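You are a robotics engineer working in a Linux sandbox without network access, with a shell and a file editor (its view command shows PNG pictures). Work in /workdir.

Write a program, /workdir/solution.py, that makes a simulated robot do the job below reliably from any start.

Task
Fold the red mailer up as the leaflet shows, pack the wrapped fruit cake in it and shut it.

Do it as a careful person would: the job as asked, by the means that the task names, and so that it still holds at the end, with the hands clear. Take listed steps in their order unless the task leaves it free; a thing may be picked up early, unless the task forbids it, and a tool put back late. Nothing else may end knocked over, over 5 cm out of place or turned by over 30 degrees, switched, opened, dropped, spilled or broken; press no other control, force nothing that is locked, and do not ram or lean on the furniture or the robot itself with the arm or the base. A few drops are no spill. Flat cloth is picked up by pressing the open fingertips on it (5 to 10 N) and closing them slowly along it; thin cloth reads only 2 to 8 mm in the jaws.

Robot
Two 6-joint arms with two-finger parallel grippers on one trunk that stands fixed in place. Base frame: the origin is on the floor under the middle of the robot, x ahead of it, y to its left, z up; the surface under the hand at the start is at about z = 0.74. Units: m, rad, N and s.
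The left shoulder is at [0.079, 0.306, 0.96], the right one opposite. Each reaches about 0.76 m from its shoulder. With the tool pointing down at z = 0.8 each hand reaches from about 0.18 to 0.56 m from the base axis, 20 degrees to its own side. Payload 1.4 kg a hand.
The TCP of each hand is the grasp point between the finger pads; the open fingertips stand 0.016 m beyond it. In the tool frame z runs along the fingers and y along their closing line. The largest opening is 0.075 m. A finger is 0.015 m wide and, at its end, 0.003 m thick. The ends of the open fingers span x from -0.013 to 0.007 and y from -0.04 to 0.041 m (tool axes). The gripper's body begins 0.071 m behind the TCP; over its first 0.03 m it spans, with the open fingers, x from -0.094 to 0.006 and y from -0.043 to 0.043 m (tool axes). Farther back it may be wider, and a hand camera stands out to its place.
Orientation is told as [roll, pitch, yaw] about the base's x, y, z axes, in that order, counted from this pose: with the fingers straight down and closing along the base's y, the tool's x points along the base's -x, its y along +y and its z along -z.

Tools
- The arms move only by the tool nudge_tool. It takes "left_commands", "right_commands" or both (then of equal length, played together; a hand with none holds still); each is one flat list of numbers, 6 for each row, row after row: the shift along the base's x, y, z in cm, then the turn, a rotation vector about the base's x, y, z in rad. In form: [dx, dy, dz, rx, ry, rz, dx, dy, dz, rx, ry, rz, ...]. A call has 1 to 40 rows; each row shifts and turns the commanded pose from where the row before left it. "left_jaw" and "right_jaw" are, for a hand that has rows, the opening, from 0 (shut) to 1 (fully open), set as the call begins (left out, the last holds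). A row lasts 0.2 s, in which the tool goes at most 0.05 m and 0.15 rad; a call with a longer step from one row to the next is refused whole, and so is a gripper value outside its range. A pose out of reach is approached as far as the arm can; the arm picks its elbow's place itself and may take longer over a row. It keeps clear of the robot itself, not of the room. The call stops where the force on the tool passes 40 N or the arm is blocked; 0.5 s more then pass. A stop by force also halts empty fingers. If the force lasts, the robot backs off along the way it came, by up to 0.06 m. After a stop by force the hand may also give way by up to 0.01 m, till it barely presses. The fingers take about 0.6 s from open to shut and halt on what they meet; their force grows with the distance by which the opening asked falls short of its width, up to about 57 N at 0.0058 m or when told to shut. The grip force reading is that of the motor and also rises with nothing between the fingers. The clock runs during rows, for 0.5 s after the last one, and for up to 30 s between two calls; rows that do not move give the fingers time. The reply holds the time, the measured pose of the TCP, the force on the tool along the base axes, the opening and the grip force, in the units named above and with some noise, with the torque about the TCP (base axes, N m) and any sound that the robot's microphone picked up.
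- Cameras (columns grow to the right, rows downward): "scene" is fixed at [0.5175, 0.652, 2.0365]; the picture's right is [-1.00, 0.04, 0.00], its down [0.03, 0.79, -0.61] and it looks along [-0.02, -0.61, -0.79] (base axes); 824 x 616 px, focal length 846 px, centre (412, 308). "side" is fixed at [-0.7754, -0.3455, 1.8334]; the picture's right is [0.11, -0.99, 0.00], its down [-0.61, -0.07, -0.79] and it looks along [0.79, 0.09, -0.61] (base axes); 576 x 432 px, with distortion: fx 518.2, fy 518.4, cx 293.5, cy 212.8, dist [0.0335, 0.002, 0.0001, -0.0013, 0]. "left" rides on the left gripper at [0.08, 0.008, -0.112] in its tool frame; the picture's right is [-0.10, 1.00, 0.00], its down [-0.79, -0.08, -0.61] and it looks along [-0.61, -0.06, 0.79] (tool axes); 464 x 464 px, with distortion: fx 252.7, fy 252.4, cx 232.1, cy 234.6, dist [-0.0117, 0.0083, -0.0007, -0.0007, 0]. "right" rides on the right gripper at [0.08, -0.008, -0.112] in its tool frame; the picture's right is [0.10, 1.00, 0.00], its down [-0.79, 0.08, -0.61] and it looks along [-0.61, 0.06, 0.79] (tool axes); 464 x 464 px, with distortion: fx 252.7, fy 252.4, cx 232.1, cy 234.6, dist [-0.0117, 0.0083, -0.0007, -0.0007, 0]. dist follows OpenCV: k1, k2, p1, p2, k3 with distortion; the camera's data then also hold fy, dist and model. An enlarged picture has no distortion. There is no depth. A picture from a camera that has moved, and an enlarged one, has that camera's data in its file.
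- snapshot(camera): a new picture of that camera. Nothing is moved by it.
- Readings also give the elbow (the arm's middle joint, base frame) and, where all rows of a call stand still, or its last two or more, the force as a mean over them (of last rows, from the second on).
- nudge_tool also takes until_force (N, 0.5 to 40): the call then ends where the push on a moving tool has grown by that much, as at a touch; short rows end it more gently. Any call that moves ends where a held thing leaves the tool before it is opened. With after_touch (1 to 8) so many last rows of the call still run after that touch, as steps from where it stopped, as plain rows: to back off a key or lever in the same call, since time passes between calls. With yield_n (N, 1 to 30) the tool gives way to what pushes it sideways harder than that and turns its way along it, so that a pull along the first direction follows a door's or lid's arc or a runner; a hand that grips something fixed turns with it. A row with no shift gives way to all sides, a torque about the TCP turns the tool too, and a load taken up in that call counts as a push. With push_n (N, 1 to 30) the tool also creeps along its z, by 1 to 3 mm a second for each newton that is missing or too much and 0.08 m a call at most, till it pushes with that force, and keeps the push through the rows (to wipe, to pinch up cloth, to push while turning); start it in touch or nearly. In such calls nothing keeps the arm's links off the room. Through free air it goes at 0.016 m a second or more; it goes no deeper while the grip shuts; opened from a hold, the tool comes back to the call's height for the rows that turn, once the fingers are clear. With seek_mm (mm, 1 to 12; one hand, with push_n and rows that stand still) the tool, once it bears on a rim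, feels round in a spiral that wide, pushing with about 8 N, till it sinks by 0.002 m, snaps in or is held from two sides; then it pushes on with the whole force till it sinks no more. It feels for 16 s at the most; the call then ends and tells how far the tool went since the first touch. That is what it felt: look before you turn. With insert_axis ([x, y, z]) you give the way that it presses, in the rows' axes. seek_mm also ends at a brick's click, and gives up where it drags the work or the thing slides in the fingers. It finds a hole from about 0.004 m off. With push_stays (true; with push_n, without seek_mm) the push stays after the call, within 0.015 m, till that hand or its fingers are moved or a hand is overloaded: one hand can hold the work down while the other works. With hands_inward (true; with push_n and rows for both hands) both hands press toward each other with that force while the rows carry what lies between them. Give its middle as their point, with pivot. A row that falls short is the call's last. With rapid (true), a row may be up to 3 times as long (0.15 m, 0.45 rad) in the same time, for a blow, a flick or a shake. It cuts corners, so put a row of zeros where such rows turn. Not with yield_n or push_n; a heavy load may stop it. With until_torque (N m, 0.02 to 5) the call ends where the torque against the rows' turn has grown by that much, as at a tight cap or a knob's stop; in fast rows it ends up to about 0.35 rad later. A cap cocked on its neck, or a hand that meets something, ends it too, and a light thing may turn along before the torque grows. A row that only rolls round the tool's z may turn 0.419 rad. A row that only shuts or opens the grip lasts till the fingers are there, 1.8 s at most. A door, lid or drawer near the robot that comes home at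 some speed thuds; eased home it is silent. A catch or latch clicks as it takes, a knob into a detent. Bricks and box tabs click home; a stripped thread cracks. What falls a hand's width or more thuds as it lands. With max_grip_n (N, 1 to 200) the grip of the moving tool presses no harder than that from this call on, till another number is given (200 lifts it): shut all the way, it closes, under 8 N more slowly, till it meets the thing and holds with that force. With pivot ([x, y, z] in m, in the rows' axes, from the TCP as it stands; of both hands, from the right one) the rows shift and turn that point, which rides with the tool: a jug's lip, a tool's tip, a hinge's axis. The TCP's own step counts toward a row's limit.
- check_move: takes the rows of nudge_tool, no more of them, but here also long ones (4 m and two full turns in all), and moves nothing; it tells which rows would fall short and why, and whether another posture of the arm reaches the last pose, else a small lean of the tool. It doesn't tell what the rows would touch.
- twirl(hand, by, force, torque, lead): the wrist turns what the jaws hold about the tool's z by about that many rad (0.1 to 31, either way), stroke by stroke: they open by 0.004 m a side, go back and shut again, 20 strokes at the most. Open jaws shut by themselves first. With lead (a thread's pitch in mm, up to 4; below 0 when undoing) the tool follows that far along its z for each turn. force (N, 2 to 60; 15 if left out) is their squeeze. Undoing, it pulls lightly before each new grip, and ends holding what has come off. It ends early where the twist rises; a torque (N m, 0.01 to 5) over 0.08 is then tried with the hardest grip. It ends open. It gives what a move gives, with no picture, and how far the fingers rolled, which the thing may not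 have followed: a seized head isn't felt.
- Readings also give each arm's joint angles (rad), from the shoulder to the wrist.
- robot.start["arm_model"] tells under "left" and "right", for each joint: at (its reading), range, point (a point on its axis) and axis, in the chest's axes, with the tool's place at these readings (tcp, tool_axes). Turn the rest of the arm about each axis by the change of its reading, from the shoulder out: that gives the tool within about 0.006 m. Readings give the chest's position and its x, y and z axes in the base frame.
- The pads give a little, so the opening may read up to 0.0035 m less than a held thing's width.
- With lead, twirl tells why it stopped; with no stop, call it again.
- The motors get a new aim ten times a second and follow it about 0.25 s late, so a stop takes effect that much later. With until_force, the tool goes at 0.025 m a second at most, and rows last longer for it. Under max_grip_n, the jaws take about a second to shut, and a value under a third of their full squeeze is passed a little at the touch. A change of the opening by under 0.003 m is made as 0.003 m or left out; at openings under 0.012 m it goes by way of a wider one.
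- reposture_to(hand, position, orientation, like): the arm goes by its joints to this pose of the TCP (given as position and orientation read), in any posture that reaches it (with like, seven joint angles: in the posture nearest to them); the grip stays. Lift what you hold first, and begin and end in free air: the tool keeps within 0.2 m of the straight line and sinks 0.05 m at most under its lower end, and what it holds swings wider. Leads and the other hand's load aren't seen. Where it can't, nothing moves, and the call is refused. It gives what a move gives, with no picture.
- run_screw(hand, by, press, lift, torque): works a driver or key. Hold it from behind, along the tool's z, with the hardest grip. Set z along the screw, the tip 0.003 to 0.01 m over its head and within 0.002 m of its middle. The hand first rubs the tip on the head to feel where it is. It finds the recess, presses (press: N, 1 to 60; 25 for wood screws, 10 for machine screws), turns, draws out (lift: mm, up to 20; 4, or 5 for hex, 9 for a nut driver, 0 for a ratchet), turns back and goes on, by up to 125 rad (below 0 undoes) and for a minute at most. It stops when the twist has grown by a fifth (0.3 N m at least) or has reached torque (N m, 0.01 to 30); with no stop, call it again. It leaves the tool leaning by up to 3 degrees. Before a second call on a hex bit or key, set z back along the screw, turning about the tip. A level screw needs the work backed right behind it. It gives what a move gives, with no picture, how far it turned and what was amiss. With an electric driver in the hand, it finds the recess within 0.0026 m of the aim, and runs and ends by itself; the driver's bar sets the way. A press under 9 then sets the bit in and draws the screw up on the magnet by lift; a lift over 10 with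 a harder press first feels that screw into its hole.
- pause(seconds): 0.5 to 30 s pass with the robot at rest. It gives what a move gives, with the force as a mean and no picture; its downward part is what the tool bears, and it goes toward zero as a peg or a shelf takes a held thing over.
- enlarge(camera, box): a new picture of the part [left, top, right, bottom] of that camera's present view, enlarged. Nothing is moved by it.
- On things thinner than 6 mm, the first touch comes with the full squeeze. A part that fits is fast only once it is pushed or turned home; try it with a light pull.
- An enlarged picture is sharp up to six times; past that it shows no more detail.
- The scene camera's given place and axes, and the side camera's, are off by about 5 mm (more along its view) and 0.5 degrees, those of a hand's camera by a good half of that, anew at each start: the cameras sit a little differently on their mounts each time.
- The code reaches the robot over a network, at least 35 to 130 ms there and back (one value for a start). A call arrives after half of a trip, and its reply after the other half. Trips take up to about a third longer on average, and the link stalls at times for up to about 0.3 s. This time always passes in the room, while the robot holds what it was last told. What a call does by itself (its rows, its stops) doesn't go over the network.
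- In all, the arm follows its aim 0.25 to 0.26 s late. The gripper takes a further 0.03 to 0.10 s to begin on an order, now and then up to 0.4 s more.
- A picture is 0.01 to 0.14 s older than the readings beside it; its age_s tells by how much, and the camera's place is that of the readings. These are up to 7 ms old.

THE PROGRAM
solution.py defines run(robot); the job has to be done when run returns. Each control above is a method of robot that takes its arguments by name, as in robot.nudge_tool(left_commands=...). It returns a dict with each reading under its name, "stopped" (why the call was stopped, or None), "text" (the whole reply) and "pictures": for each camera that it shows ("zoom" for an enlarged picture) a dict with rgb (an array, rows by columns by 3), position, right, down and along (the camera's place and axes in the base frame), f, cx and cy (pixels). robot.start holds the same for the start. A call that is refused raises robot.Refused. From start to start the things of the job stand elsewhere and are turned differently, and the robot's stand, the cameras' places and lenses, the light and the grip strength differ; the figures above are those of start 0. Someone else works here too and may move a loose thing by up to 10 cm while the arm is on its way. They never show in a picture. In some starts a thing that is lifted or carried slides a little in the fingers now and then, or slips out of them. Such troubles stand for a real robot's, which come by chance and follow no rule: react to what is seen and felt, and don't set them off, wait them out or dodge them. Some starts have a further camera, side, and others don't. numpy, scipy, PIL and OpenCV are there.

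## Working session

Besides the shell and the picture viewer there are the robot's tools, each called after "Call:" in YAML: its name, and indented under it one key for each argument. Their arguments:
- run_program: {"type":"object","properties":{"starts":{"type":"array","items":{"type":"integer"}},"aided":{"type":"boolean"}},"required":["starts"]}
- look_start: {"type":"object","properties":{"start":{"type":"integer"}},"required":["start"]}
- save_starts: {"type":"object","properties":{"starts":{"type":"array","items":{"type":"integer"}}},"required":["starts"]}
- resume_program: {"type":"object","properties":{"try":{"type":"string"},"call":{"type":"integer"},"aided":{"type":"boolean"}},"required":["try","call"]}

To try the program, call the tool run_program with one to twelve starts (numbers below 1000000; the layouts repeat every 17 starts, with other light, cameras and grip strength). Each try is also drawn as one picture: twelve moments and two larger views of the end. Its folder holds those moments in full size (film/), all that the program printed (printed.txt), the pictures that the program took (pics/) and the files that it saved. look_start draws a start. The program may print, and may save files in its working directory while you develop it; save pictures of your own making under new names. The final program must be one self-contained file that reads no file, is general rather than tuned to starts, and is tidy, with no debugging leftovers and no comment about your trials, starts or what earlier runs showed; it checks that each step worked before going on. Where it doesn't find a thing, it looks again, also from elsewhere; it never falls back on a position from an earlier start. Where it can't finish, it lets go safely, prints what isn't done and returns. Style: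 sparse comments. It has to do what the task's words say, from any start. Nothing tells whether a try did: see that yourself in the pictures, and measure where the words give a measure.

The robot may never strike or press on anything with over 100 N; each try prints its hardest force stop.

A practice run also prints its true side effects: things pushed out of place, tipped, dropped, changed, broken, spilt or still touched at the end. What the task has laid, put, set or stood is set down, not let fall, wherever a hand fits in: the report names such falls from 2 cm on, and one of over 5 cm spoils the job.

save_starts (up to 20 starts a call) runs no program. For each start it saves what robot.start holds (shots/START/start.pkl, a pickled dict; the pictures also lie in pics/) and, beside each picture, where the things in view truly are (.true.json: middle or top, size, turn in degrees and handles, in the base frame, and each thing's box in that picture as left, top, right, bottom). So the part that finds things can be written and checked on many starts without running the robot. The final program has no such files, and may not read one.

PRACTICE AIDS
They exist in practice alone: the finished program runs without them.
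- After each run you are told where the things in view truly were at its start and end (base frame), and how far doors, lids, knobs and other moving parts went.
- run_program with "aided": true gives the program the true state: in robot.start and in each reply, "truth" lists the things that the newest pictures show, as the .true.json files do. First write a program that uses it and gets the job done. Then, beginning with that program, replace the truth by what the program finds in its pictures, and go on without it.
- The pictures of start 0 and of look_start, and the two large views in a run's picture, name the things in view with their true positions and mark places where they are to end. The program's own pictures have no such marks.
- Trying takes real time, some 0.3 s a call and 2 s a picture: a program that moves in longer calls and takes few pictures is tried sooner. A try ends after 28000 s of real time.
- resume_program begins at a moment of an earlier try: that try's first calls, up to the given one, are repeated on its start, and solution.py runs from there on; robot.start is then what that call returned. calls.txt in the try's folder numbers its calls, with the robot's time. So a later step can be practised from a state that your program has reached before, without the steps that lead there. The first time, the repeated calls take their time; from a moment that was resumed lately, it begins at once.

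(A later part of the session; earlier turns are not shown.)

```bash
cd /workdir; grep -n "roll_side" -A42 runs/090_start53/log.txt | cut -c1-200 | head -100
```

```text
111:> roll_side 1 #377 t731
112-   upright r[-62 -63 24] e[0 -1 -2] F[-1 2 7] w2.0 fr=89
113-   behind l[178 56 174] e[1 1 0] F[-2 1 1] w0.0
114-   squared l[54 56 199] e[3 1 0] F[0 0 0] w0.0 box[0 0 1]/2 ba=92 fr=91 li=6
115-   off l[1 231 190] e[1 1 0] F[1 0 0] w0.0 box[0 0 1]/0 ba=90 fr=90 li=2
116-   outside l[-7 259 25] e[1 0 2] F[0 1 1] w48.0
117-   roll l[-4 95 54] e[4 2 3] F[1 -1 4] w48.0 Lo=87 Lfe=89 Li=18 Lr=94
118-   close l[-4 88 39] e[4 -1 4] F[0 0 3] w44.1 Lbe=90 Li=30 Lr=98
119-   close l[-3 94 25] e[5 2 3] F[0 0 1] w36.7 Lo=89 Li=51
120-   close l[-2 95 20] e[6 -1 3] F[-1 1 2] w28.9 Li=57
121-   eased r[-62 -61 25] e[0 1 0] F[0 1 0] w2.0
122-   squeeze l[-3 103 21] e[5 -1 2] F[0 -1 3] w8.6 ba=88 Li=107 Lr=73
123-      grip 56  89.9 73.1 107.1 tab [32.0 102.0 2.6]
124-   open l[-5 105 21] e[3 0 1] F[1 0 0] w14.4 Li=101 Lr=78
125-      grip 0  89.7 78.3 100.9 tab [32.0 100.7 2.0]
126-   again l[-5 104 20] e[3 -1 0] F[0 0 0] w9.0 Lr=80
127-      grip 32  89.7 79.9 100.4 tab [32.0 101.9 1.8]
128-   slide l[-6 105 17] e[2 0 6] F[-8 2 28] w9.0 <heard: click, click>
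129-      grip 33  90.2 80.2 100.2 tab [32.0 102.0 1.7]
130-   up l[-7 106 83] e[1 1 -2] F[0 -1 0] w25.7 Li=99
131-   touch l[-7 105 67] e[1 2 2] F[-1 -1 5] w0.0
132-   press l[-9 104 63] e[-1 1 -2] F[-2 1 24] w0.0 Lo=90 Li=90 Lr=89
133-   pressed l[-44 151 168] e[1 1 -2] F[1 0 1] w0.0
134-   let go r[-63 -97 91] e[-2 0 -1] F[0 1 0] w28.1
135-look #417 bad 0.000 [401 50 1] err [1.6 0.9 -0.4] fr=92(90) ba=89(88) Lfe=90(90) Lbe=90(90) Lo=93(90) Lr=81(89) Li=98(90)
136-   cake [649 244 -4][-0.3 -2.0 0.7]
137:> roll_side -1 #417 t800
138-   upright l[-59 64 27] e[3 2 1] F[1 -1 15] w2.3 box[4 0 0]/1
139-   behind r[153 -52 185] e[0 3 1] F[-3 0 0] w0.0
140-   squared r[60 -55 199] e[9 0 1] F[3 -1 0] w0.0 ba=91 fr=91 li=7 fl=2
141-   off r[0 -229 191] e[0 1 1] F[2 0 0] w0.0 li=2
142-   outside r[-8 -257 23] e[0 2 1] F[0 0 2] w48.4
143-   roll r[-8 -95 52] e[0 -2 1] F[-1 0 5] w48.4 box[5 6 0]/0 Ro=90 Rr=99 Ri=16
144-   close r[-6 -83 38] e[2 6 3] F[1 0 3] w44.5 Ri=28
145-   close r[-4 -88 26] e[4 4 4] F[0 1 2] w38.2 Ri=45 Rfe=93
146-   close r[-5 -91 21] e[3 5 4] F[0 0 4] w29.3 Ri=55
147-   eased l[-60 66 27] e[2 4 2] F[-1 3 5] w2.3 box[5 4 0]/0
148-   squeeze r[-6 -101 22] e[2 3 3] F[0 0 4] w8.6 Rr=70 Ri=110 Rfe=90
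149-      grip 55  90.0 70.0 110.1 tab [32.0 -102.0 2.9]
150-   open r[-7 -102 22] e[1 3 2] F[0 1 0] w14.4 Ri=108
151-      grip 1  89.8 69.6 108.1 tab [32.0 -99.4 3.0]
152-   again r[-9 -102 21] e[-1 3 1] F[0 0 1] w9.0 Ri=110
153-      grip 24  90.0 69.7 110.4 tab [32.0 -102.0 2.9]
154-   slide r[-9 -104 17] e[-1 1 6] F[-5 -1 23] w9.0 Rr=79 Ri=101
155-      grip 24  90.1 79.0 101.3 tab [32.0 -102.0 1.9]
156-   open r[-8 -103 19] e[0 2 -1] F[0 0 -1] w14.0 Rr=81 Ri=99 <heard: click, click>
157-      grip 0  89.6 80.6 98.7 tab [32.0 -100.8 1.8]
158-   again r[-8 -103 20] e[0 2 0] F[0 0 0] w9.4
159-      grip 8  89.8 80.7 99.6 tab [32.0 -101.9 1.7]
160-   slide r[-8 -104 12] e[0 1 1] F[-2 -1 10] w9.4
161-      grip 7  89.7 81.1 99.3 tab [32.0 -102.0 1.7]
162-   up r[-9 -104 82] e[-1 1 -3] F[0 0 -1] w26.1 li=-1
163-   touch r[-9 -102 67] e[-1 1 1] F[0 0 4] w0.0
164-   press r[-11 -102 62] e[-3 1 -4] F[0 -1 23] w0.0 Rr=91 Ri=90
165-   pressed r[-43 -150 169] e[2 0 -1] F[1 1 1] w0.0 box[5 2 0]/0
166-   let go l[-59 100 90] e[3 3 -2] F[1 0 -1] w28.1
167-look #460 bad 0.000 [407 53 2] err [1.2 0.8 0.0] fr=92(90) ba=90(90) Lr=81(89) Li=98(90) Rfe=90(90) Rbe=90(90) Ro=93(90) Rr=82(90) Ri=98(90)
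168-   cake [650 245 -5][0.7 -1.2 0.1]
169-> slide #460 t875
170-   carried l[-40 33 27] e[3 -1 2] F[-1 1 1] w2.3 box[6 -25 -17]/0
171-   let go l[-35 47 99] e[2 2 -1] F[0 0 -1] w28.5
172-look #481 bad 0.001 [416 29 -16] err [1.3 1.7 -0.8] Lr=81(89) Li=98(90) Rr=82(90) Ri=98(90)
173-   cake [648 245 -5][-1.4 -1.6 0.3]
174-> pack_cake #481 t908
175-   cake [652 246 -5][2.4 0.2 0.1]
176-   cake [652 246 -5][2.2 -0.6 -0.1]
177-   over l[-9 0 114] e[0 0 1] F[-1 1 -4] w55.0 cake[-10 3 -90]/11
178-   in l[11 -2 54] e[9 -2 6] F[-2 0 -1] w55.0 cake[11 0 -90]/13 <the left forearm leant on something, up to 7 N>
179-   down l[7 1 28] e[2 1 0] F[0 -1 -2] w55.0 box[12 -2 1]/0 cake[6 4 -89]/11 <the left forearm leant on something, up to 13 N>
```

```bash
cd /workdir; for d in runs/085* runs/089* runs/090* runs/080*; do echo "== $d"; grep -A9 "> crease_back_wall" $d/log.txt | grep "pressed\|look" | cut -c1-170; grep -A8 "> fold_front" $d/log.txt | grep " arc\|look" | cut -c1-150; done 2>/dev/null | head -150
```

```text
== runs/085_start45
   pressed l[16 56 37] e[-3 1 6] F[1 -2 19] w0.0 Rbe=-9 ba=142 Lbe=-8
look #289 bad 0.000 [394 -15 1] err [1.9 -0.1 -0.6] ba=88(88) Lbe=-13(-13) Rbe=-13(-13) Ro=-6(0)
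   arc l[-29 80 28] e[-11 2 1] F[-5 0 11] w0.0 Rfe=-10 fr=140 Lfe=-10
look #214 bad 0.000 [414 47 -5] err [2.5 0.2 0.2] fr=85(84) Lfe=-1(-1) Lo=-5(0) Rfe=0(-1) Ro=-5(0)
== runs/085_start46
== runs/085_start47
   pressed l[14 54 38] e[-5 -1 7] F[0 -1 20] w0.0 Rbe=-8 ba=142 Lbe=-8
look #265 bad 0.001 [395 9 0] err [2.2 0.3 0.5] ba=88(88) Lbe=-13(-13) Rbe=-13(-13)
   arc l[-33 77 27] e[-15 -1 0] F[-5 1 7] w0.0 box[1 1 -1]/0 Rfe=-8 fr=138 Lfe=-8
look #190 bad 0.000 [381 85 -29] err [1.4 0.5 0.2] fr=83(82) Lfe=-1(-1) Rfe=-1(-1)
== runs/085_start49
   pressed l[16 55 37] e[-3 0 5] F[0 -1 22] w0.0 Rbe=-8 ba=142 Lbe=-8
look #265 bad 0.001 [394 31 0] err [2.7 -0.2 0.2] ba=88(88) Lbe=-13(-13) Rbe=-13(-13)
   arc l[-31 78 29] e[-14 0 1] F[-5 -1 8] w0.0 Rfe=-6 fr=138 Lfe=-6
look #190 bad 0.000 [377 66 -31] err [1.9 1.0 0.3] fr=83(82) Lfe=0(-1) Rfe=-1(-1)
== runs/085_start55
   pressed l[15 54 38] e[-4 -1 7] F[0 -1 19] w0.0 Rbe=-8 ba=142 Lbe=-8
look #313 bad 0.000 [424 -106 3] err [0.6 -0.6 0.4] ba=87(88) Lbe=-14(-14) Rbe=-13(-14)
   arc l[-30 82 28] e[-12 4 1] F[-6 1 13] w0.0 Rfe=-10 fr=140 Lfe=-10
look #238 bad 0.000 [383 -144 -28] err [0.7 -0.4 0.7] fr=85(84) Lfe=-1(-1) Rfe=1(-1)
== runs/085_start65
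   pressed l[15 54 37] e[-5 -1 5] F[1 -2 19] w0.0 Rbe=-8 ba=142 Lbe=-8
look #221 bad 0.002 [425 62 4] err [1.7 0.9 0.7] ba=89(88) Lbe=-14(-13) Rbe=-13(-13) Ro=-6(0)
   arc l[-35 81 27] e[-17 3 0] F[-6 0 11] w0.0 Rfe=-7 Lfe=-7 fr=139
look #146 bad 0.000 [372 9 -25] err [2.4 -0.4 0.6] fr=85(82) Lfe=-1(-1) Rfe=1(-1)
== runs/089_start56
   pressed l[15 53 37] e[-4 -2 6] F[0 -2 19] w0.0 ba=142 Rbe=-9 Lbe=-8
look #254 bad 0.000 [394 -50 1] err [1.2 -0.3 0.5] ba=88(88) Lbe=-14(-13) Rbe=-13(-13)
   arc l[-29 83 28] e[-12 5 1] F[-6 2 12] w0.0 fr=140 Rfe=-10 Lfe=-10
look #179 bad 0.000 [361 -82 -24] err [1.0 -0.9 0.4] fr=86(84) Lfe=0(-1) Rfe=0(-1)
== runs/089_start57
   pressed l[15 57 37] e[-4 2 6] F[0 -1 21] w0.0 Rbe=-9 Lbe=-9 ba=142
look #249 bad 0.000 [394 -6 1] err [1.3 -0.2 0.5] ba=88(88) Lbe=-15(-14) Rbe=-13(-14)
   arc l[-27 81 30] e[-10 3 3] F[-5 1 14] w0.0 Lfe=-12 fr=141 Rfe=-12
look #174 bad 0.000 [362 -23 -28] err [1.1 0.4 -0.3] fr=86(85) Lfe=-6(-8) Rfe=-6(-8)
== runs/089_start59
   pressed l[16 56 37] e[-3 1 5] F[1 0 21] w0.0 ba=142 Rbe=-9 Lbe=-9
look #270 bad 0.000 [393 1 1] err [2.0 0.2 0.0] ba=89(88) Lbe=-16(-15) Rbe=-14(-15)
   arc l[-36 80 26] e[-18 2 -1] F[-2 0 10] w0.0 fr=138 Rfe=-6 Lfe=-6
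look #195 bad 0.000 [366 -22 -30] err [1.2 0.6 -0.5] fr=83(82) Lfe=0(-1) Rfe=-1(-1)
== runs/089_start63
   pressed l[16 54 37] e[-3 -1 6] F[-2 -1 20] w0.0 ba=142 Lbe=-9 Rbe=-9
look #351 bad 0.000 [432 51 -4] err [0.3 0.6 0.8] ba=89(88) Lbe=-16(-15) Rbe=-15(-15) Ro=-6(0)
   TROUBLE arc stopped in row 2 (right hand): the force on the tool passed its limit at 40 N (the readings are from after the stop); the commanded pos
look #253 bad 0.000 [371 -1 -32] err [1.5 -0.7 0.5] fr=6(1) Lfe=-4(0) Rfe=-5(0)
   arc l[-28 81 31] e[-10 3 4] F[-4 1 11] w0.0 fr=141 Lfe=-11 Rfe=-11
look #276 bad 0.000 [371 -1 -32] err [0.6 -0.2 0.4] fr=85(85) Lfe=-2(-6) Rfe=-5(-6)
== runs/089_start72
   pressed l[14 55 37] e[-5 0 6] F[1 -2 17] w0.0 Rbe=-8 ba=142 Lbe=-8
look #297 bad 0.000 [412 -111 3] err [0.9 0.2 0.7] ba=88(88) Lbe=-13(-13) Rbe=-13(-13)
   arc l[-29 82 29] e[-11 4 2] F[-6 0 12] w0.0 box[-1 1 0]/0 Lfe=-10 fr=140 Rfe=-10
look #222 bad 0.000 [378 -147 -31] err [1.1 -0.8 -0.1] fr=86(85) Lfe=-7(-7) Rfe=-6(-7)
== runs/089_start82
   pressed l[13 55 36] e[-6 0 5] F[1 -1 22] w0.0 Lbe=-9 ba=142 Rbe=-9
look #223 bad 0.000 [418 59 4] err [1.6 0.5 0.4] ba=88(88) Lbe=-16(-15) Rbe=-14(-15) Ro=-5(0)
   arc l[-31 80 29] e[-14 2 2] F[-5 1 11] w0.0 Lfe=-10 fr=140 Rfe=-10
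look #148 bad 0.000 [371 4 -26] err [1.7 -0.5 -0.2] fr=85(84) Lfe=0(-1) Rfe=1(-1)
== runs/090_start34
   pressed l[14 52 37] e[-6 -3 6] F[2 -1 20] w0.0 ba=142 Rbe=-9 Lbe=-8
look #243 bad 0.000 [391 -66 0] err [0.7 -0.3 -0.2] ba=88(88) Lbe=-14(-14) Rbe=-14(-14)
   arc l[-28 81 29] e[-11 3 2] F[-5 0 11] w0.0 fr=141 Rfe=-11 Lfe=-11
look #168 bad 0.000 [381 -81 -26] err [1.7 -0.1 -0.2] fr=86(85) Lfe=-7(-7) Rfe=-2(-7)
== runs/090_start43
   pressed l[15 55 37] e[-4 0 6] F[1 0 17] w0.0 ba=142 Rbe=-8 Lbe=-8
look #243 bad 0.000 [392 -66 1] err [2.2 -1.5 0.0] ba=87(88) Lbe=-12(-13) Rbe=-13(-13)
   arc l[-29 81 29] e[-12 3 2] F[-6 -1 12] w0.0 fr=140 Rfe=-11 Lfe=-11
look #168 bad 0.000 [364 -80 -26] err [1.1 -0.6 -0.4] fr=86(84) Lfe=0(-1) Rfe=2(-1)
== runs/090_start53
   pressed l[15 56 37] e[-4 1 6] F[0 -1 22] w0.0 Rbe=-9 ba=142 Lbe=-9
look #243 bad 0.000 [394 47 1] err [1.0 0.3 -0.3] ba=89(89) Lbe=-17(-16) Rbe=-16(-16) Ro=-5(0)
   arc l[-34 78 27] e[-16 0 0] F[-5 0 10] w0.0 box[1 0 -1]/0 Rfe=-6 fr=138 Lfe=-6
look #168 bad 0.000 [368 49 -29] err [1.6 1.0 0.1] fr=83(82) Lfe=0(-1) Rfe=-1(-1)
== runs/090_start58
   pressed l[21 53 34] e[2 -2 2] F[3 1 7] w0.0 box[-4 0 0]/0 ba=140 Rbe=-7 Lbe=-7
look #292 bad 0.000 [393 -30 2] err [3.5 0.2 0.5] ba=82(82) Lbe=0(-1) Rbe=-1(-1) Ro=-5(0)
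   arc l[-35 78 28] e[-17 0 1] F[-6 0 8] w0.0 fr=138 Rfe=-6 Lfe=-6
look #217 bad 0.000 [377 72 -30] err [1.8 1.3 0.7] fr=82(82) Lfe=1(-1) Rfe=-2(-1)
== runs/090_start80
   pressed l[15 54 38] e[-5 -1 7] F[1 -1 20] w0.0 Rbe=-9 ba=142 Lbe=-9
look #301 bad 0.000 [433 41 6] err [0.7 0.7 0.7] ba=88(88) Lbe=-14(-14) Rbe=-13(-14) Ro=-7(0) Rr=5(0)
   arc l[-32 78 29] e[-15 0 2] F[-6 0 11] w0.0 fr=139 Lfe=-9 Rfe=-9
look #226 bad 0.000 [371 1 -34] err [1.3 0.2 0.6] fr=85(83) Lfe=-1(-1) Rfe=-1(-1)
== runs/090_start99
   pressed l[15 53 37] e[-4 -2 6] F[1 -1 21] w0.0 Rbe=-8 ba=142 Lbe=-8
look #221 bad 0.000 [428 60 5] err [1.8 -1.3 -0.3] ba=88(88) Lbe=-13(-14) Rbe=-12(-14) Ro=-6(0)
   arc l[-37 81 26] e[-19 3 -1] F[-6 -1 6] w0.0 box[0 1 0]/0 Rfe=-5 Lfe=-5 fr=137
look #146 bad 0.000 [372 4 -26] err [0.9 -0.9 -0.8] fr=82(81) Lfe=0(-1) Rfe=-2(-1)
== runs/080_start15
   pressed l[15 55 38] e[-4 0 6] F[-1 -1 23] w0.0 Rbe=-9 ba=142 Lbe=-9
look #242 bad 0.000 [394 31 0] err [1.5 -0.5 0.2] ba=89(88) Lbe=-16(-16) Rbe=-16(-16)
   arc l[-30 78 30] e[-12 0 3] F[-5 0 13] w0.0 Rfe=-12 fr=141 Lfe=-12
look #168 bad 0.000 [376 64 -30] err [1.9 0.6 0.7] fr=85(85) Lfe=-5(-6) Rfe=-6(-6)
== runs/080_start16
   pressed l[15 55 37] e[-4 0 6] F[0 -1 21] w0.0 ba=142 Rbe=-8 Lbe=-8
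look #265 bad 0.001 [394 0 1] err [1.2 -0.8 -0.4] ba=88(88) Lbe=-14(-14) Rbe=-14(-14)
look #168 bad 0.000 [359 59 -23] err [0.3 0.8 -0.2] fr=1(0) Lfe=0(0) Rfe=-1(0)
   arc l[-30 80 29] e[-13 2 2] F[-5 1 10] w0.0 (r F[0 -6 26]) Lfe=-10 fr=140 Rfe=-10
look #191 bad 0.000 [359 59 -23] err [0.8 0.8 -0.3] fr=85(83) Lfe=0(-1) Rfe=0(-1)
== runs/080_start18
   pressed l[14 57 38] e[-5 2 7] F[-1 0 17] w0.0 Rbe=-10 ba=142 Lbe=-10
look #242 bad 0.000 [399 -79 1] err [0.3 1.2 0.8] ba=88(88) Lbe=-13(-13) Rbe=-12(-13)
   arc l[-27 82 29] e[-9 4 2] F[-6 1 15] w0.0 Rfe=-11 fr=141 Lfe=-11
look #168 bad 0.000 [379 -104 -30] err [0.5 0.4 0.7] fr=85(84) Lfe=-3(-5) Rfe=-5(-5)
== runs/080_start20
   pressed l[17 53 37] e[-3 -2 6] F[2 -2 17] w0.0 ba=141 Rbe=-8 Lbe=-8
look #242 bad 0.000 [391 -49 -3] err [0.9 -0.2 0.0] ba=88(87) Lbe=-13(-12) Rbe=-11(-12)
   arc l[-28 82 30] e[-11 4 3] F[-5 1 12] w0.0 fr=140 Rfe=-9 Lfe=-9
look #168 bad 0.000 [379 -63 -30] err [0.3 -0.1 -0.2] fr=85(84) Lfe=0(-1) Rfe=1(-1)
== runs/080_start24
   pressed l[13 55 38] e[-6 0 6] F[0 -2 20] w0.0 ba=142 Rbe=-9 Lbe=-9
look #274 bad 0.001 [390 -38 1] err [3.0 -0.1 0.3] ba=87(88) Lbe=-14(-14) Rbe=-14(-14) Ro=-5(0)
   arc l[-31 82 28] e[-13 4 1] F[-6 2 14] w0.0 fr=141 Rfe=-12 Lfe=-12
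look #192 bad 0.000 [375 71 -30] err [2.3 1.2 -0.3] fr=86(84) Lfe=0(-5) Rfe=-5(-5)
== runs/080_start28
   pressed l[15 56 37] e[-4 1 6] F[0 -1 21] w0.0 Rbe=-9 ba=142 Lbe=-9
look #286 bad 0.000 [397 -12 1] err [1.5 0.8 -0.1] ba=88(88) Lbe=-14(-14) Rbe=-15(-14)
   arc l[-29 82 29] e[-12 4 2] F[-4 0 13] w0.0 Rfe=-10 fr=140 Lfe=-10
look #212 bad 0.000 [418 46 -5] err [1.5 0.6 -0.6] fr=86(84) Lfe=-1(-1) Rfe=0(-1)
```

```bash
cd /workdir; grep -n "> \|look\|Trying\|GAVE\|TROUBLE" runs/090_start99/log.txt | cut -c1-220 | tail -60
```

```text
63:look #243 bad 0.001 [428 60 5] err [2.3 -1.0 -0.3] ba=67(69) Lbe=93(90) Ro=-6(0)
65:> fold_ear -1 1 160 #243 t451
71:look #265 bad 0.001 [428 60 5] err [1.4 -0.6 -0.2] ba=64(65) Rbe=95(94) Ro=-6(0)
73:> fold_ear 1 1 155 #265 t503
79:look #287 bad 0.001 [428 60 5] err [1.6 -0.9 -0.2] fr=63(64) Lfe=89(89) Ro=-6(0)
81:> fold_ear -1 1 155 #287 t558
87:look #309 bad 0.001 [428 60 5] err [1.7 -1.4 -0.2] fr=62(62) Rfe=95(91) Ro=-6(0)
89:> crease_side 1 #309 t613
94:look #332 bad 0.001 [430 62 4] err [2.2 -1.3 -0.5] fr=79(76) Lo=31(34) Ro=-7(0) Rr=5(0) Ri=5(0)
96:> crease_side -1 #332 t657
101:look #355 bad 0.001 [434 67 5] err [1.7 -0.1 0.1] fr=78(76) Ro=27(33) Rr=6(0) Ri=6(0)
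103:> roll_side 1 #355 t700
133:look #398 bad 0.000 [436 65 6] err [2.3 -0.9 -0.3] fr=93(90) ba=87(88) Lfe=90(90) Lbe=89(90) Lo=92(90) Lr=82(89) Li=98(91) Rfe=95(90) Ro=27(33) Rr=6(0) Ri=6(0)
135:> roll_side -1 #398 t777
159:look #438 bad 0.001 [441 67 6] err [1.6 -0.1 -0.2] fr=93(90) ba=91(91) Lr=82(88) Li=98(91) Rfe=90(90) Rbe=90(90) Ro=93(90) Rr=83(94) Ri=97(85)
161:> slide #438 t847
164:look #459 bad 0.002 [439 38 -22] err [1.6 -0.8 -0.7] Lr=82(88) Li=98(91) Rr=83(94) Ri=97(85)
166:> pack_cake #459 t881
171:   TROUBLE None an arm fell short of its aim l[38 -1 43] e[0 0 0] F[0 0 -1] w64.0 box[0 1 0]/16 cake[37 2 -90]/16 li=-1 <left hand out of reach, approached as far as the arm can: row 1 (row 1: the arm can't take that
172:Trying again: an arm fell short of its aim
175:look #485 bad 0.069 [436 44 -25] err [1.5 -1.1 -1.0] fl=4(36) Lr=82(88) Li=98(91) Rr=83(94) Ri=97(86)
178:> slide #485 t931
182:look #506 bad 0.016 [427 62 2] err [1.3 -0.1 0.0] fl=5(52) Lr=82(88) Li=98(91) Rr=83(94) Ri=97(86)
183:> fold_wing 1 152 #506 t967
189:look #530 bad 0.016 [434 61 2] err [1.0 0.6 -0.3] fl=7(52) Lr=82(88) Li=98(91) Lw=85(83) Rr=83(94) Ri=97(86)
190:> fold_wing -1 152 #530 t1018
196:look #554 bad 0.006 [445 67 3] err [1.5 0.1 -0.7] fl=9(52) Lr=82(88) Li=98(91) Rr=83(94) Ri=97(86) Rw=77(77)
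197:> slide #554 t1070
200:look #575 bad 0.004 [435 64 4] err [1.0 0.5 0.1] fl=12(52) Lr=82(88) Li=98(91) Rr=83(94) Ri=97(86)
201:> fold_wing -1 152 #575 t1104
207:look #599 bad 0.005 [443 68 5] err [0.9 0.5 -0.8] fl=13(52) Lr=82(88) Li=98(91) Rr=84(93) Ri=97(86) Rw=77(80)
208:> slide #599 t1155
211:look #620 bad 0.003 [436 65 5] err [1.2 0.6 -0.5] fl=17(52) Lr=82(88) Li=98(91) Rr=84(93) Ri=97(86)
212:> fold_wing -1 152 #620 t1190
218:look #644 bad 0.004 [445 70 6] err [2.0 0.0 -0.5] fl=18(52) Lr=82(88) Li=98(91) Rr=84(93) Ri=97(86) Rw=77(80)
219:> slide #644 t1240
222:look #665 bad 0.004 [438 66 5] err [1.7 0.8 -0.8] fl=20(52) Lr=82(88) Li=98(92) Rr=84(93) Ri=97(86)
223:> slide #665 t1274
226:look #686 bad 0.003 [437 65 5] err [1.2 0.7 0.0] fl=22(52) Lr=82(88) Li=98(92) Rr=84(93) Ri=97(86)
227:> slide #686 t1307
230:look #707 bad 0.003 [442 65 5] err [1.5 0.6 -0.3] fl=23(52) Lr=82(88) Li=98(92) Rr=84(93) Ri=97(86)
231:> slide #707 t1340
234:look #728 bad 0.002 [440 65 4] err [1.5 0.3 -0.1] fl=25(52) Lr=82(88) Li=98(92) Rr=84(92) Ri=97(87)
235:> slide #728 t1373
238:look #749 bad 0.002 [439 64 4] err [1.4 0.6 -0.9] fl=28(52) Lr=82(87) Li=98(92) Rr=84(92) Ri=97(87)
239:> slide #749 t1406
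242:look #770 bad 0.002 [443 64 4] err [1.8 0.6 -0.1] fl=29(52) Lr=82(87) Li=98(92) Rr=84(92) Ri=97(87)
243:> slide #770 t1439
246:look #791 bad 0.001 [441 62 4] err [0.8 0.1 -1.0] fl=31(52) Lr=82(87) Li=98(92) Rr=84(92) Ri=97(88)
247:> slide #791 t1472
250:look #812 bad 0.001 [442 63 4] err [1.6 0.7 -0.1] fl=33(52) Lr=82(87) Li=98(92) Rr=84(92) Ri=97(88)
251:> slide #812 t1505
254:look #833 bad 0.001 [439 63 4] err [1.2 0.2 -0.4] fl=34(52) Li=98(92) Rr=84(91) Ri=97(88)
255:> slide #833 t1538
258:look #854 bad 0.001 [441 64 4] err [0.6 0.4 -0.3] fl=36(52) Rr=84(91) Ri=97(88)
259:> slide #854 t1571
262:look #875 bad 0.000 [436 66 4] err [1.3 0.2 -0.2] fl=39(52) Rr=84(91) Ri=97(88)
263:> fold_wing -1 152 #875 t1604
269:look #899 bad 0.001 [447 70 6] err [1.3 0.3 -0.4] fl=45(52) Rr=84(91) Ri=97(88) Rw=78(80)
270:GAVE UP a lid wing would not stay folded
```

```bash
cd /workdir; sed -n 159,212p runs/090_start99/log.txt | cut -c1-420; grep -n "room" runs/090_start99/log.txt; grep -A12 "> crease_back_wall" runs/090_start58/log.txt | cut -c1-200;  grep -A12 "> crease_back_wall" runs/090_start53/log.txt | cut -c1-200
```

```text
look #438 bad 0.001 [441 67 6] err [1.6 -0.1 -0.2] fr=93(90) ba=91(91) Lr=82(88) Li=98(91) Rfe=90(90) Rbe=90(90) Ro=93(90) Rr=83(94) Ri=97(85)
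   cake [674 274 -2][3.7 -4.7 -0.2]
> slide #438 t847
   carried l[-43 36 27] e[1 -4 1] F[-1 1 1] w2.2 box[-6 -27 -27]/0
   let go l[-37 48 100] e[-2 -1 0] F[-1 0 0] w28.3
look #459 bad 0.002 [439 38 -22] err [1.6 -0.8 -0.7] Lr=82(88) Li=98(91) Rr=83(94) Ri=97(85)
   cake [672 273 -3][1.3 -6.4 -0.6]
> pack_cake #459 t881
   cake [674 276 -3][3.6 -3.1 -0.6]
   over l[-8 -1 113] e[1 -1 1] F[0 0 -3] w55.0 cake[-11 1 -90]/11
   in l[32 -3 69] e[30 -3 20] F[-2 0 0] w55.0 box[-1 1 1]/8 cake[34 0 -89]/19 li=6 <the left forearm leant on something, up to 12 N>
   down l[29 -1 39] e[24 -1 10] F[1 0 2] w55.0 box[0 1 0]/14 cake[31 2 -89]/17 ba=88 li=-3 <the left forearm leant on something, up to 15 N>
   TROUBLE None an arm fell short of its aim l[38 -1 43] e[0 0 0] F[0 0 -1] w64.0 box[0 1 0]/16 cake[37 2 -90]/16 li=-1 <left hand out of reach, approached as far as the arm can: row 1 (row 1: the arm can't take that pose from this posture; short by 0.0 m and 0.105 rad)> <the left forearm leant on something, up to 5 N>
Trying again: an arm fell short of its aim
    <the left forearm leant on something, up to 5 N>
    <the left forearm leant on something, up to 5 N>
look #485 bad 0.069 [436 44 -25] err [1.5 -1.1 -1.0] fl=4(36) Lr=82(88) Li=98(91) Rr=83(94) Ri=97(86)
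   cake None
   cake [464 24 65][-0.3 -9.5 -0.8]
> slide #485 t931
    <the left forearm leant on something, up to 5 N>
   carried l[-90 17 24] e[1 -1 -1] F[3 -2 0] w2.5 box[-17 12 27]/6 cake[12 28 -63]/6 fr=86 Lr=88 li=5 fl=36
   let go l[-98 31 98] e[-2 1 -2] F[0 0 0] w28.5 box[-17 12 27]/0 cake[11 28 -62]/0 fr=89 li=0 fl=52
look #506 bad 0.016 [427 62 2] err [1.3 -0.1 0.0] fl=5(52) Lr=82(88) Li=98(91) Rr=83(94) Ri=97(86)
> fold_wing 1 152 #506 t967
   holding r[-59 -43 24] e[2 2 -2] F[2 1 7] w2.2 box[5 -1 1]/0 cake[36 2 -88]/0
   at wing l[80 140 119] e[0 1 -1] F[2 0 -2] w0.0 Lw=2
   wing l[47 63 123] e[4 1 1] F[-2 3 0] w0.0 box[7 -2 0]/0 cake[37 0 -90]/0 li=-2 Lw=140 fl=64
   off l[-18 190 150] e[2 0 0] F[0 0 0] w0.0 Lw=83
   let go r[-62 -77 93] e[-2 0 0] F[1 1 0] w28.3 li=0 fl=52
look #530 bad 0.016 [434 61 2] err [1.0 0.6 -0.3] fl=7(52) Lr=82(88) Li=98(91) Lw=85(83) Rr=83(94) Ri=97(86)
> fold_wing -1 152 #530 t1018
   holding l[-59 46 24] e[2 1 -2] F[1 -2 2] w2.2 box[4 0 -1]/1 cake[34 1 -90]/1
   at wing r[81 -143 119] e[0 -4 -1] F[-2 -2 1] w0.0 Rw=3
   wing r[47 -67 122] e[3 -5 -1] F[-3 -3 0] w0.0 box[9 7 2]/0 cake[39 10 -88]/0 Rw=131 fl=84
   off r[-19 -191 147] e[1 -1 -3] F[1 0 0] w0.0 Rw=77
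   let go l[-56 77 92] e[2 0 -1] F[1 0 -1] w28.3 fl=52
look #554 bad 0.006 [445 67 3] err [1.5 0.1 -0.7] fl=9(52) Lr=82(88) Li=98(91) Rr=83(94) Ri=97(86) Rw=77(77)
> slide #554 t1070
   carried l[-76 33 24] e[5 -3 -1] F[2 -1 0] w2.2 box[-11 -4 1]/1 cake[18 -2 -88]/1 li=2
   let go l[-80 52 97] e[-2 3 -2] F[0 -1 -1] w28.3 ba=89
look #575 bad 0.004 [435 64 4] err [1.0 0.5 0.1] fl=12(52) Lr=82(88) Li=98(91) Rr=83(94) Ri=97(86)
> fold_wing -1 152 #575 t1104
   holding l[-60 44 24] e[1 -1 -2] F[-2 3 10] w2.2 box[3 -1 0]/0 cake[31 1 -90]/0 li=0
   at wing r[76 -139 119] e[-1 0 -2] F[1 0 0] w0.0 fr=91
   wing r[43 -66 119] e[3 -4 -2] F[-4 -3 -1] w0.0 box[7 2 2]/0 cake[35 5 -88]/0 Rw=135 li=-2 fl=78
   off r[-18 -190 151] e[2 0 1] F[2 1 0] w0.0 ba=88 Rw=80
   let go l[-58 75 90] e[1 -2 -3] F[0 0 -1] w28.3 li=0 fl=52
look #599 bad 0.005 [443 68 5] err [0.9 0.5 -0.8] fl=13(52) Lr=82(88) Li=98(91) Rr=84(93) Ri=97(86) Rw=77(80)
> slide #599 t1155
   carried l[-72 35 24] e[6 -3 -2] F[3 -1 0] w2.2 box[-8 -3 0]/2 cake[20 -2 -89]/2 fr=89 li=2
   let go l[-76 51 98] e[-1 0 -1] F[0 0 0] w28.3 box[-8 -3 0]/0 cake[19 -2 -89]/0
look #620 bad 0.003 [436 65 5] err [1.2 0.6 -0.5] fl=17(52) Lr=82(88) Li=98(91) Rr=84(93) Ri=97(86)
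> fold_wing -1 152 #620 t1190
4:room -45.0 139 [371 15 -28] [425 63 4] [425 63 4] [434 42 -22]
20:room -45.0 139 [371 15 -28] [425 63 4] [425 63 4] [434 42 -22]
> crease_back_wall 1 150 #266 t450
   touch r[0 -205 1] e[0 0 1] F[-1 0 6] w0.0
   press r[-2 -206 -1] e[-2 -1 -1] F[1 -1 24] w0.0
   under l[273 58 60] e[0 3 2] F[0 2 1] w0.0 box[-2 -1 -1]/3 Ro=2 Lo=0
   arc l[-37 54 139] e[1 -1 -1] F[3 -2 2] w0.0 box[-2 0 -1]/0 ba=122 li=8 Ro=0
   slid l[27 54 49] e[-11 -1 1] F[-1 1 4] w0.0 ba=129 li=1
   pressed l[21 53 34] e[2 -2 2] F[3 1 7] w0.0 box[-4 0 0]/0 ba=140 Rbe=-7 Lbe=-7
   off l[119 55 195] e[0 0 0] F[-3 0 -1] w0.0 box[-10 0 1]/0 ba=82 Rbe=-1 Lbe=-1
look #292 bad 0.000 [393 -30 2] err [3.5 0.2 0.5] ba=82(82) Lbe=0(-1) Rbe=-1(-1) Ro=-5(0)
   cake [668 -238 9][-0.4 5.2 3.5]
> fold_ear 1 1 160 #292 t513
   touch r[0 -206 2] e[0 -1 2] F[-1 0 3] w0.0
   press r[-2 -206 -1] e[-2 -1 -1] F[2 0 24] w0.0
> crease_back_wall 1 150 #217 t368
   touch r[-1 -205 1] e[-1 0 1] F[-1 -1 1] w0.0 Ro=0
   press r[-2 -206 -2] e[-2 -1 -2] F[1 0 21] w0.0
   under l[274 58 59] e[0 3 1] F[-2 1 0] w0.0 box[1 0 0]/3 Ro=2
   arc l[-40 53 140] e[-1 -2 0] F[3 -1 1] w0.0 box[0 0 0]/0 Ro=0 ba=123 li=8
   slid l[25 54 48] e[-14 -1 0] F[-3 0 4] w0.0 ba=132 li=1
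   pressed l[15 56 37] e[-4 1 6] F[0 -1 22] w0.0 Rbe=-9 ba=142 Lbe=-9
   off l[119 55 196] e[1 0 1] F[1 -1 0] w0.0 box[-4 0 1]/0 Rbe=-16 ba=89 Lbe=-16
look #243 bad 0.000 [394 47 1] err [1.0 0.3 -0.3] ba=89(89) Lbe=-17(-16) Rbe=-16(-16) Ro=-5(0)
   cake [649 245 -5][-0.9 -0.8 0.1]
> fold_ear 1 1 160 #243 t430
   touch r[0 -204 1] e[0 1 1] F[0 0 0] w0.0
   press r[-1 -206 -2] e[-1 -1 -3] F[2 1 20] w0.0
```

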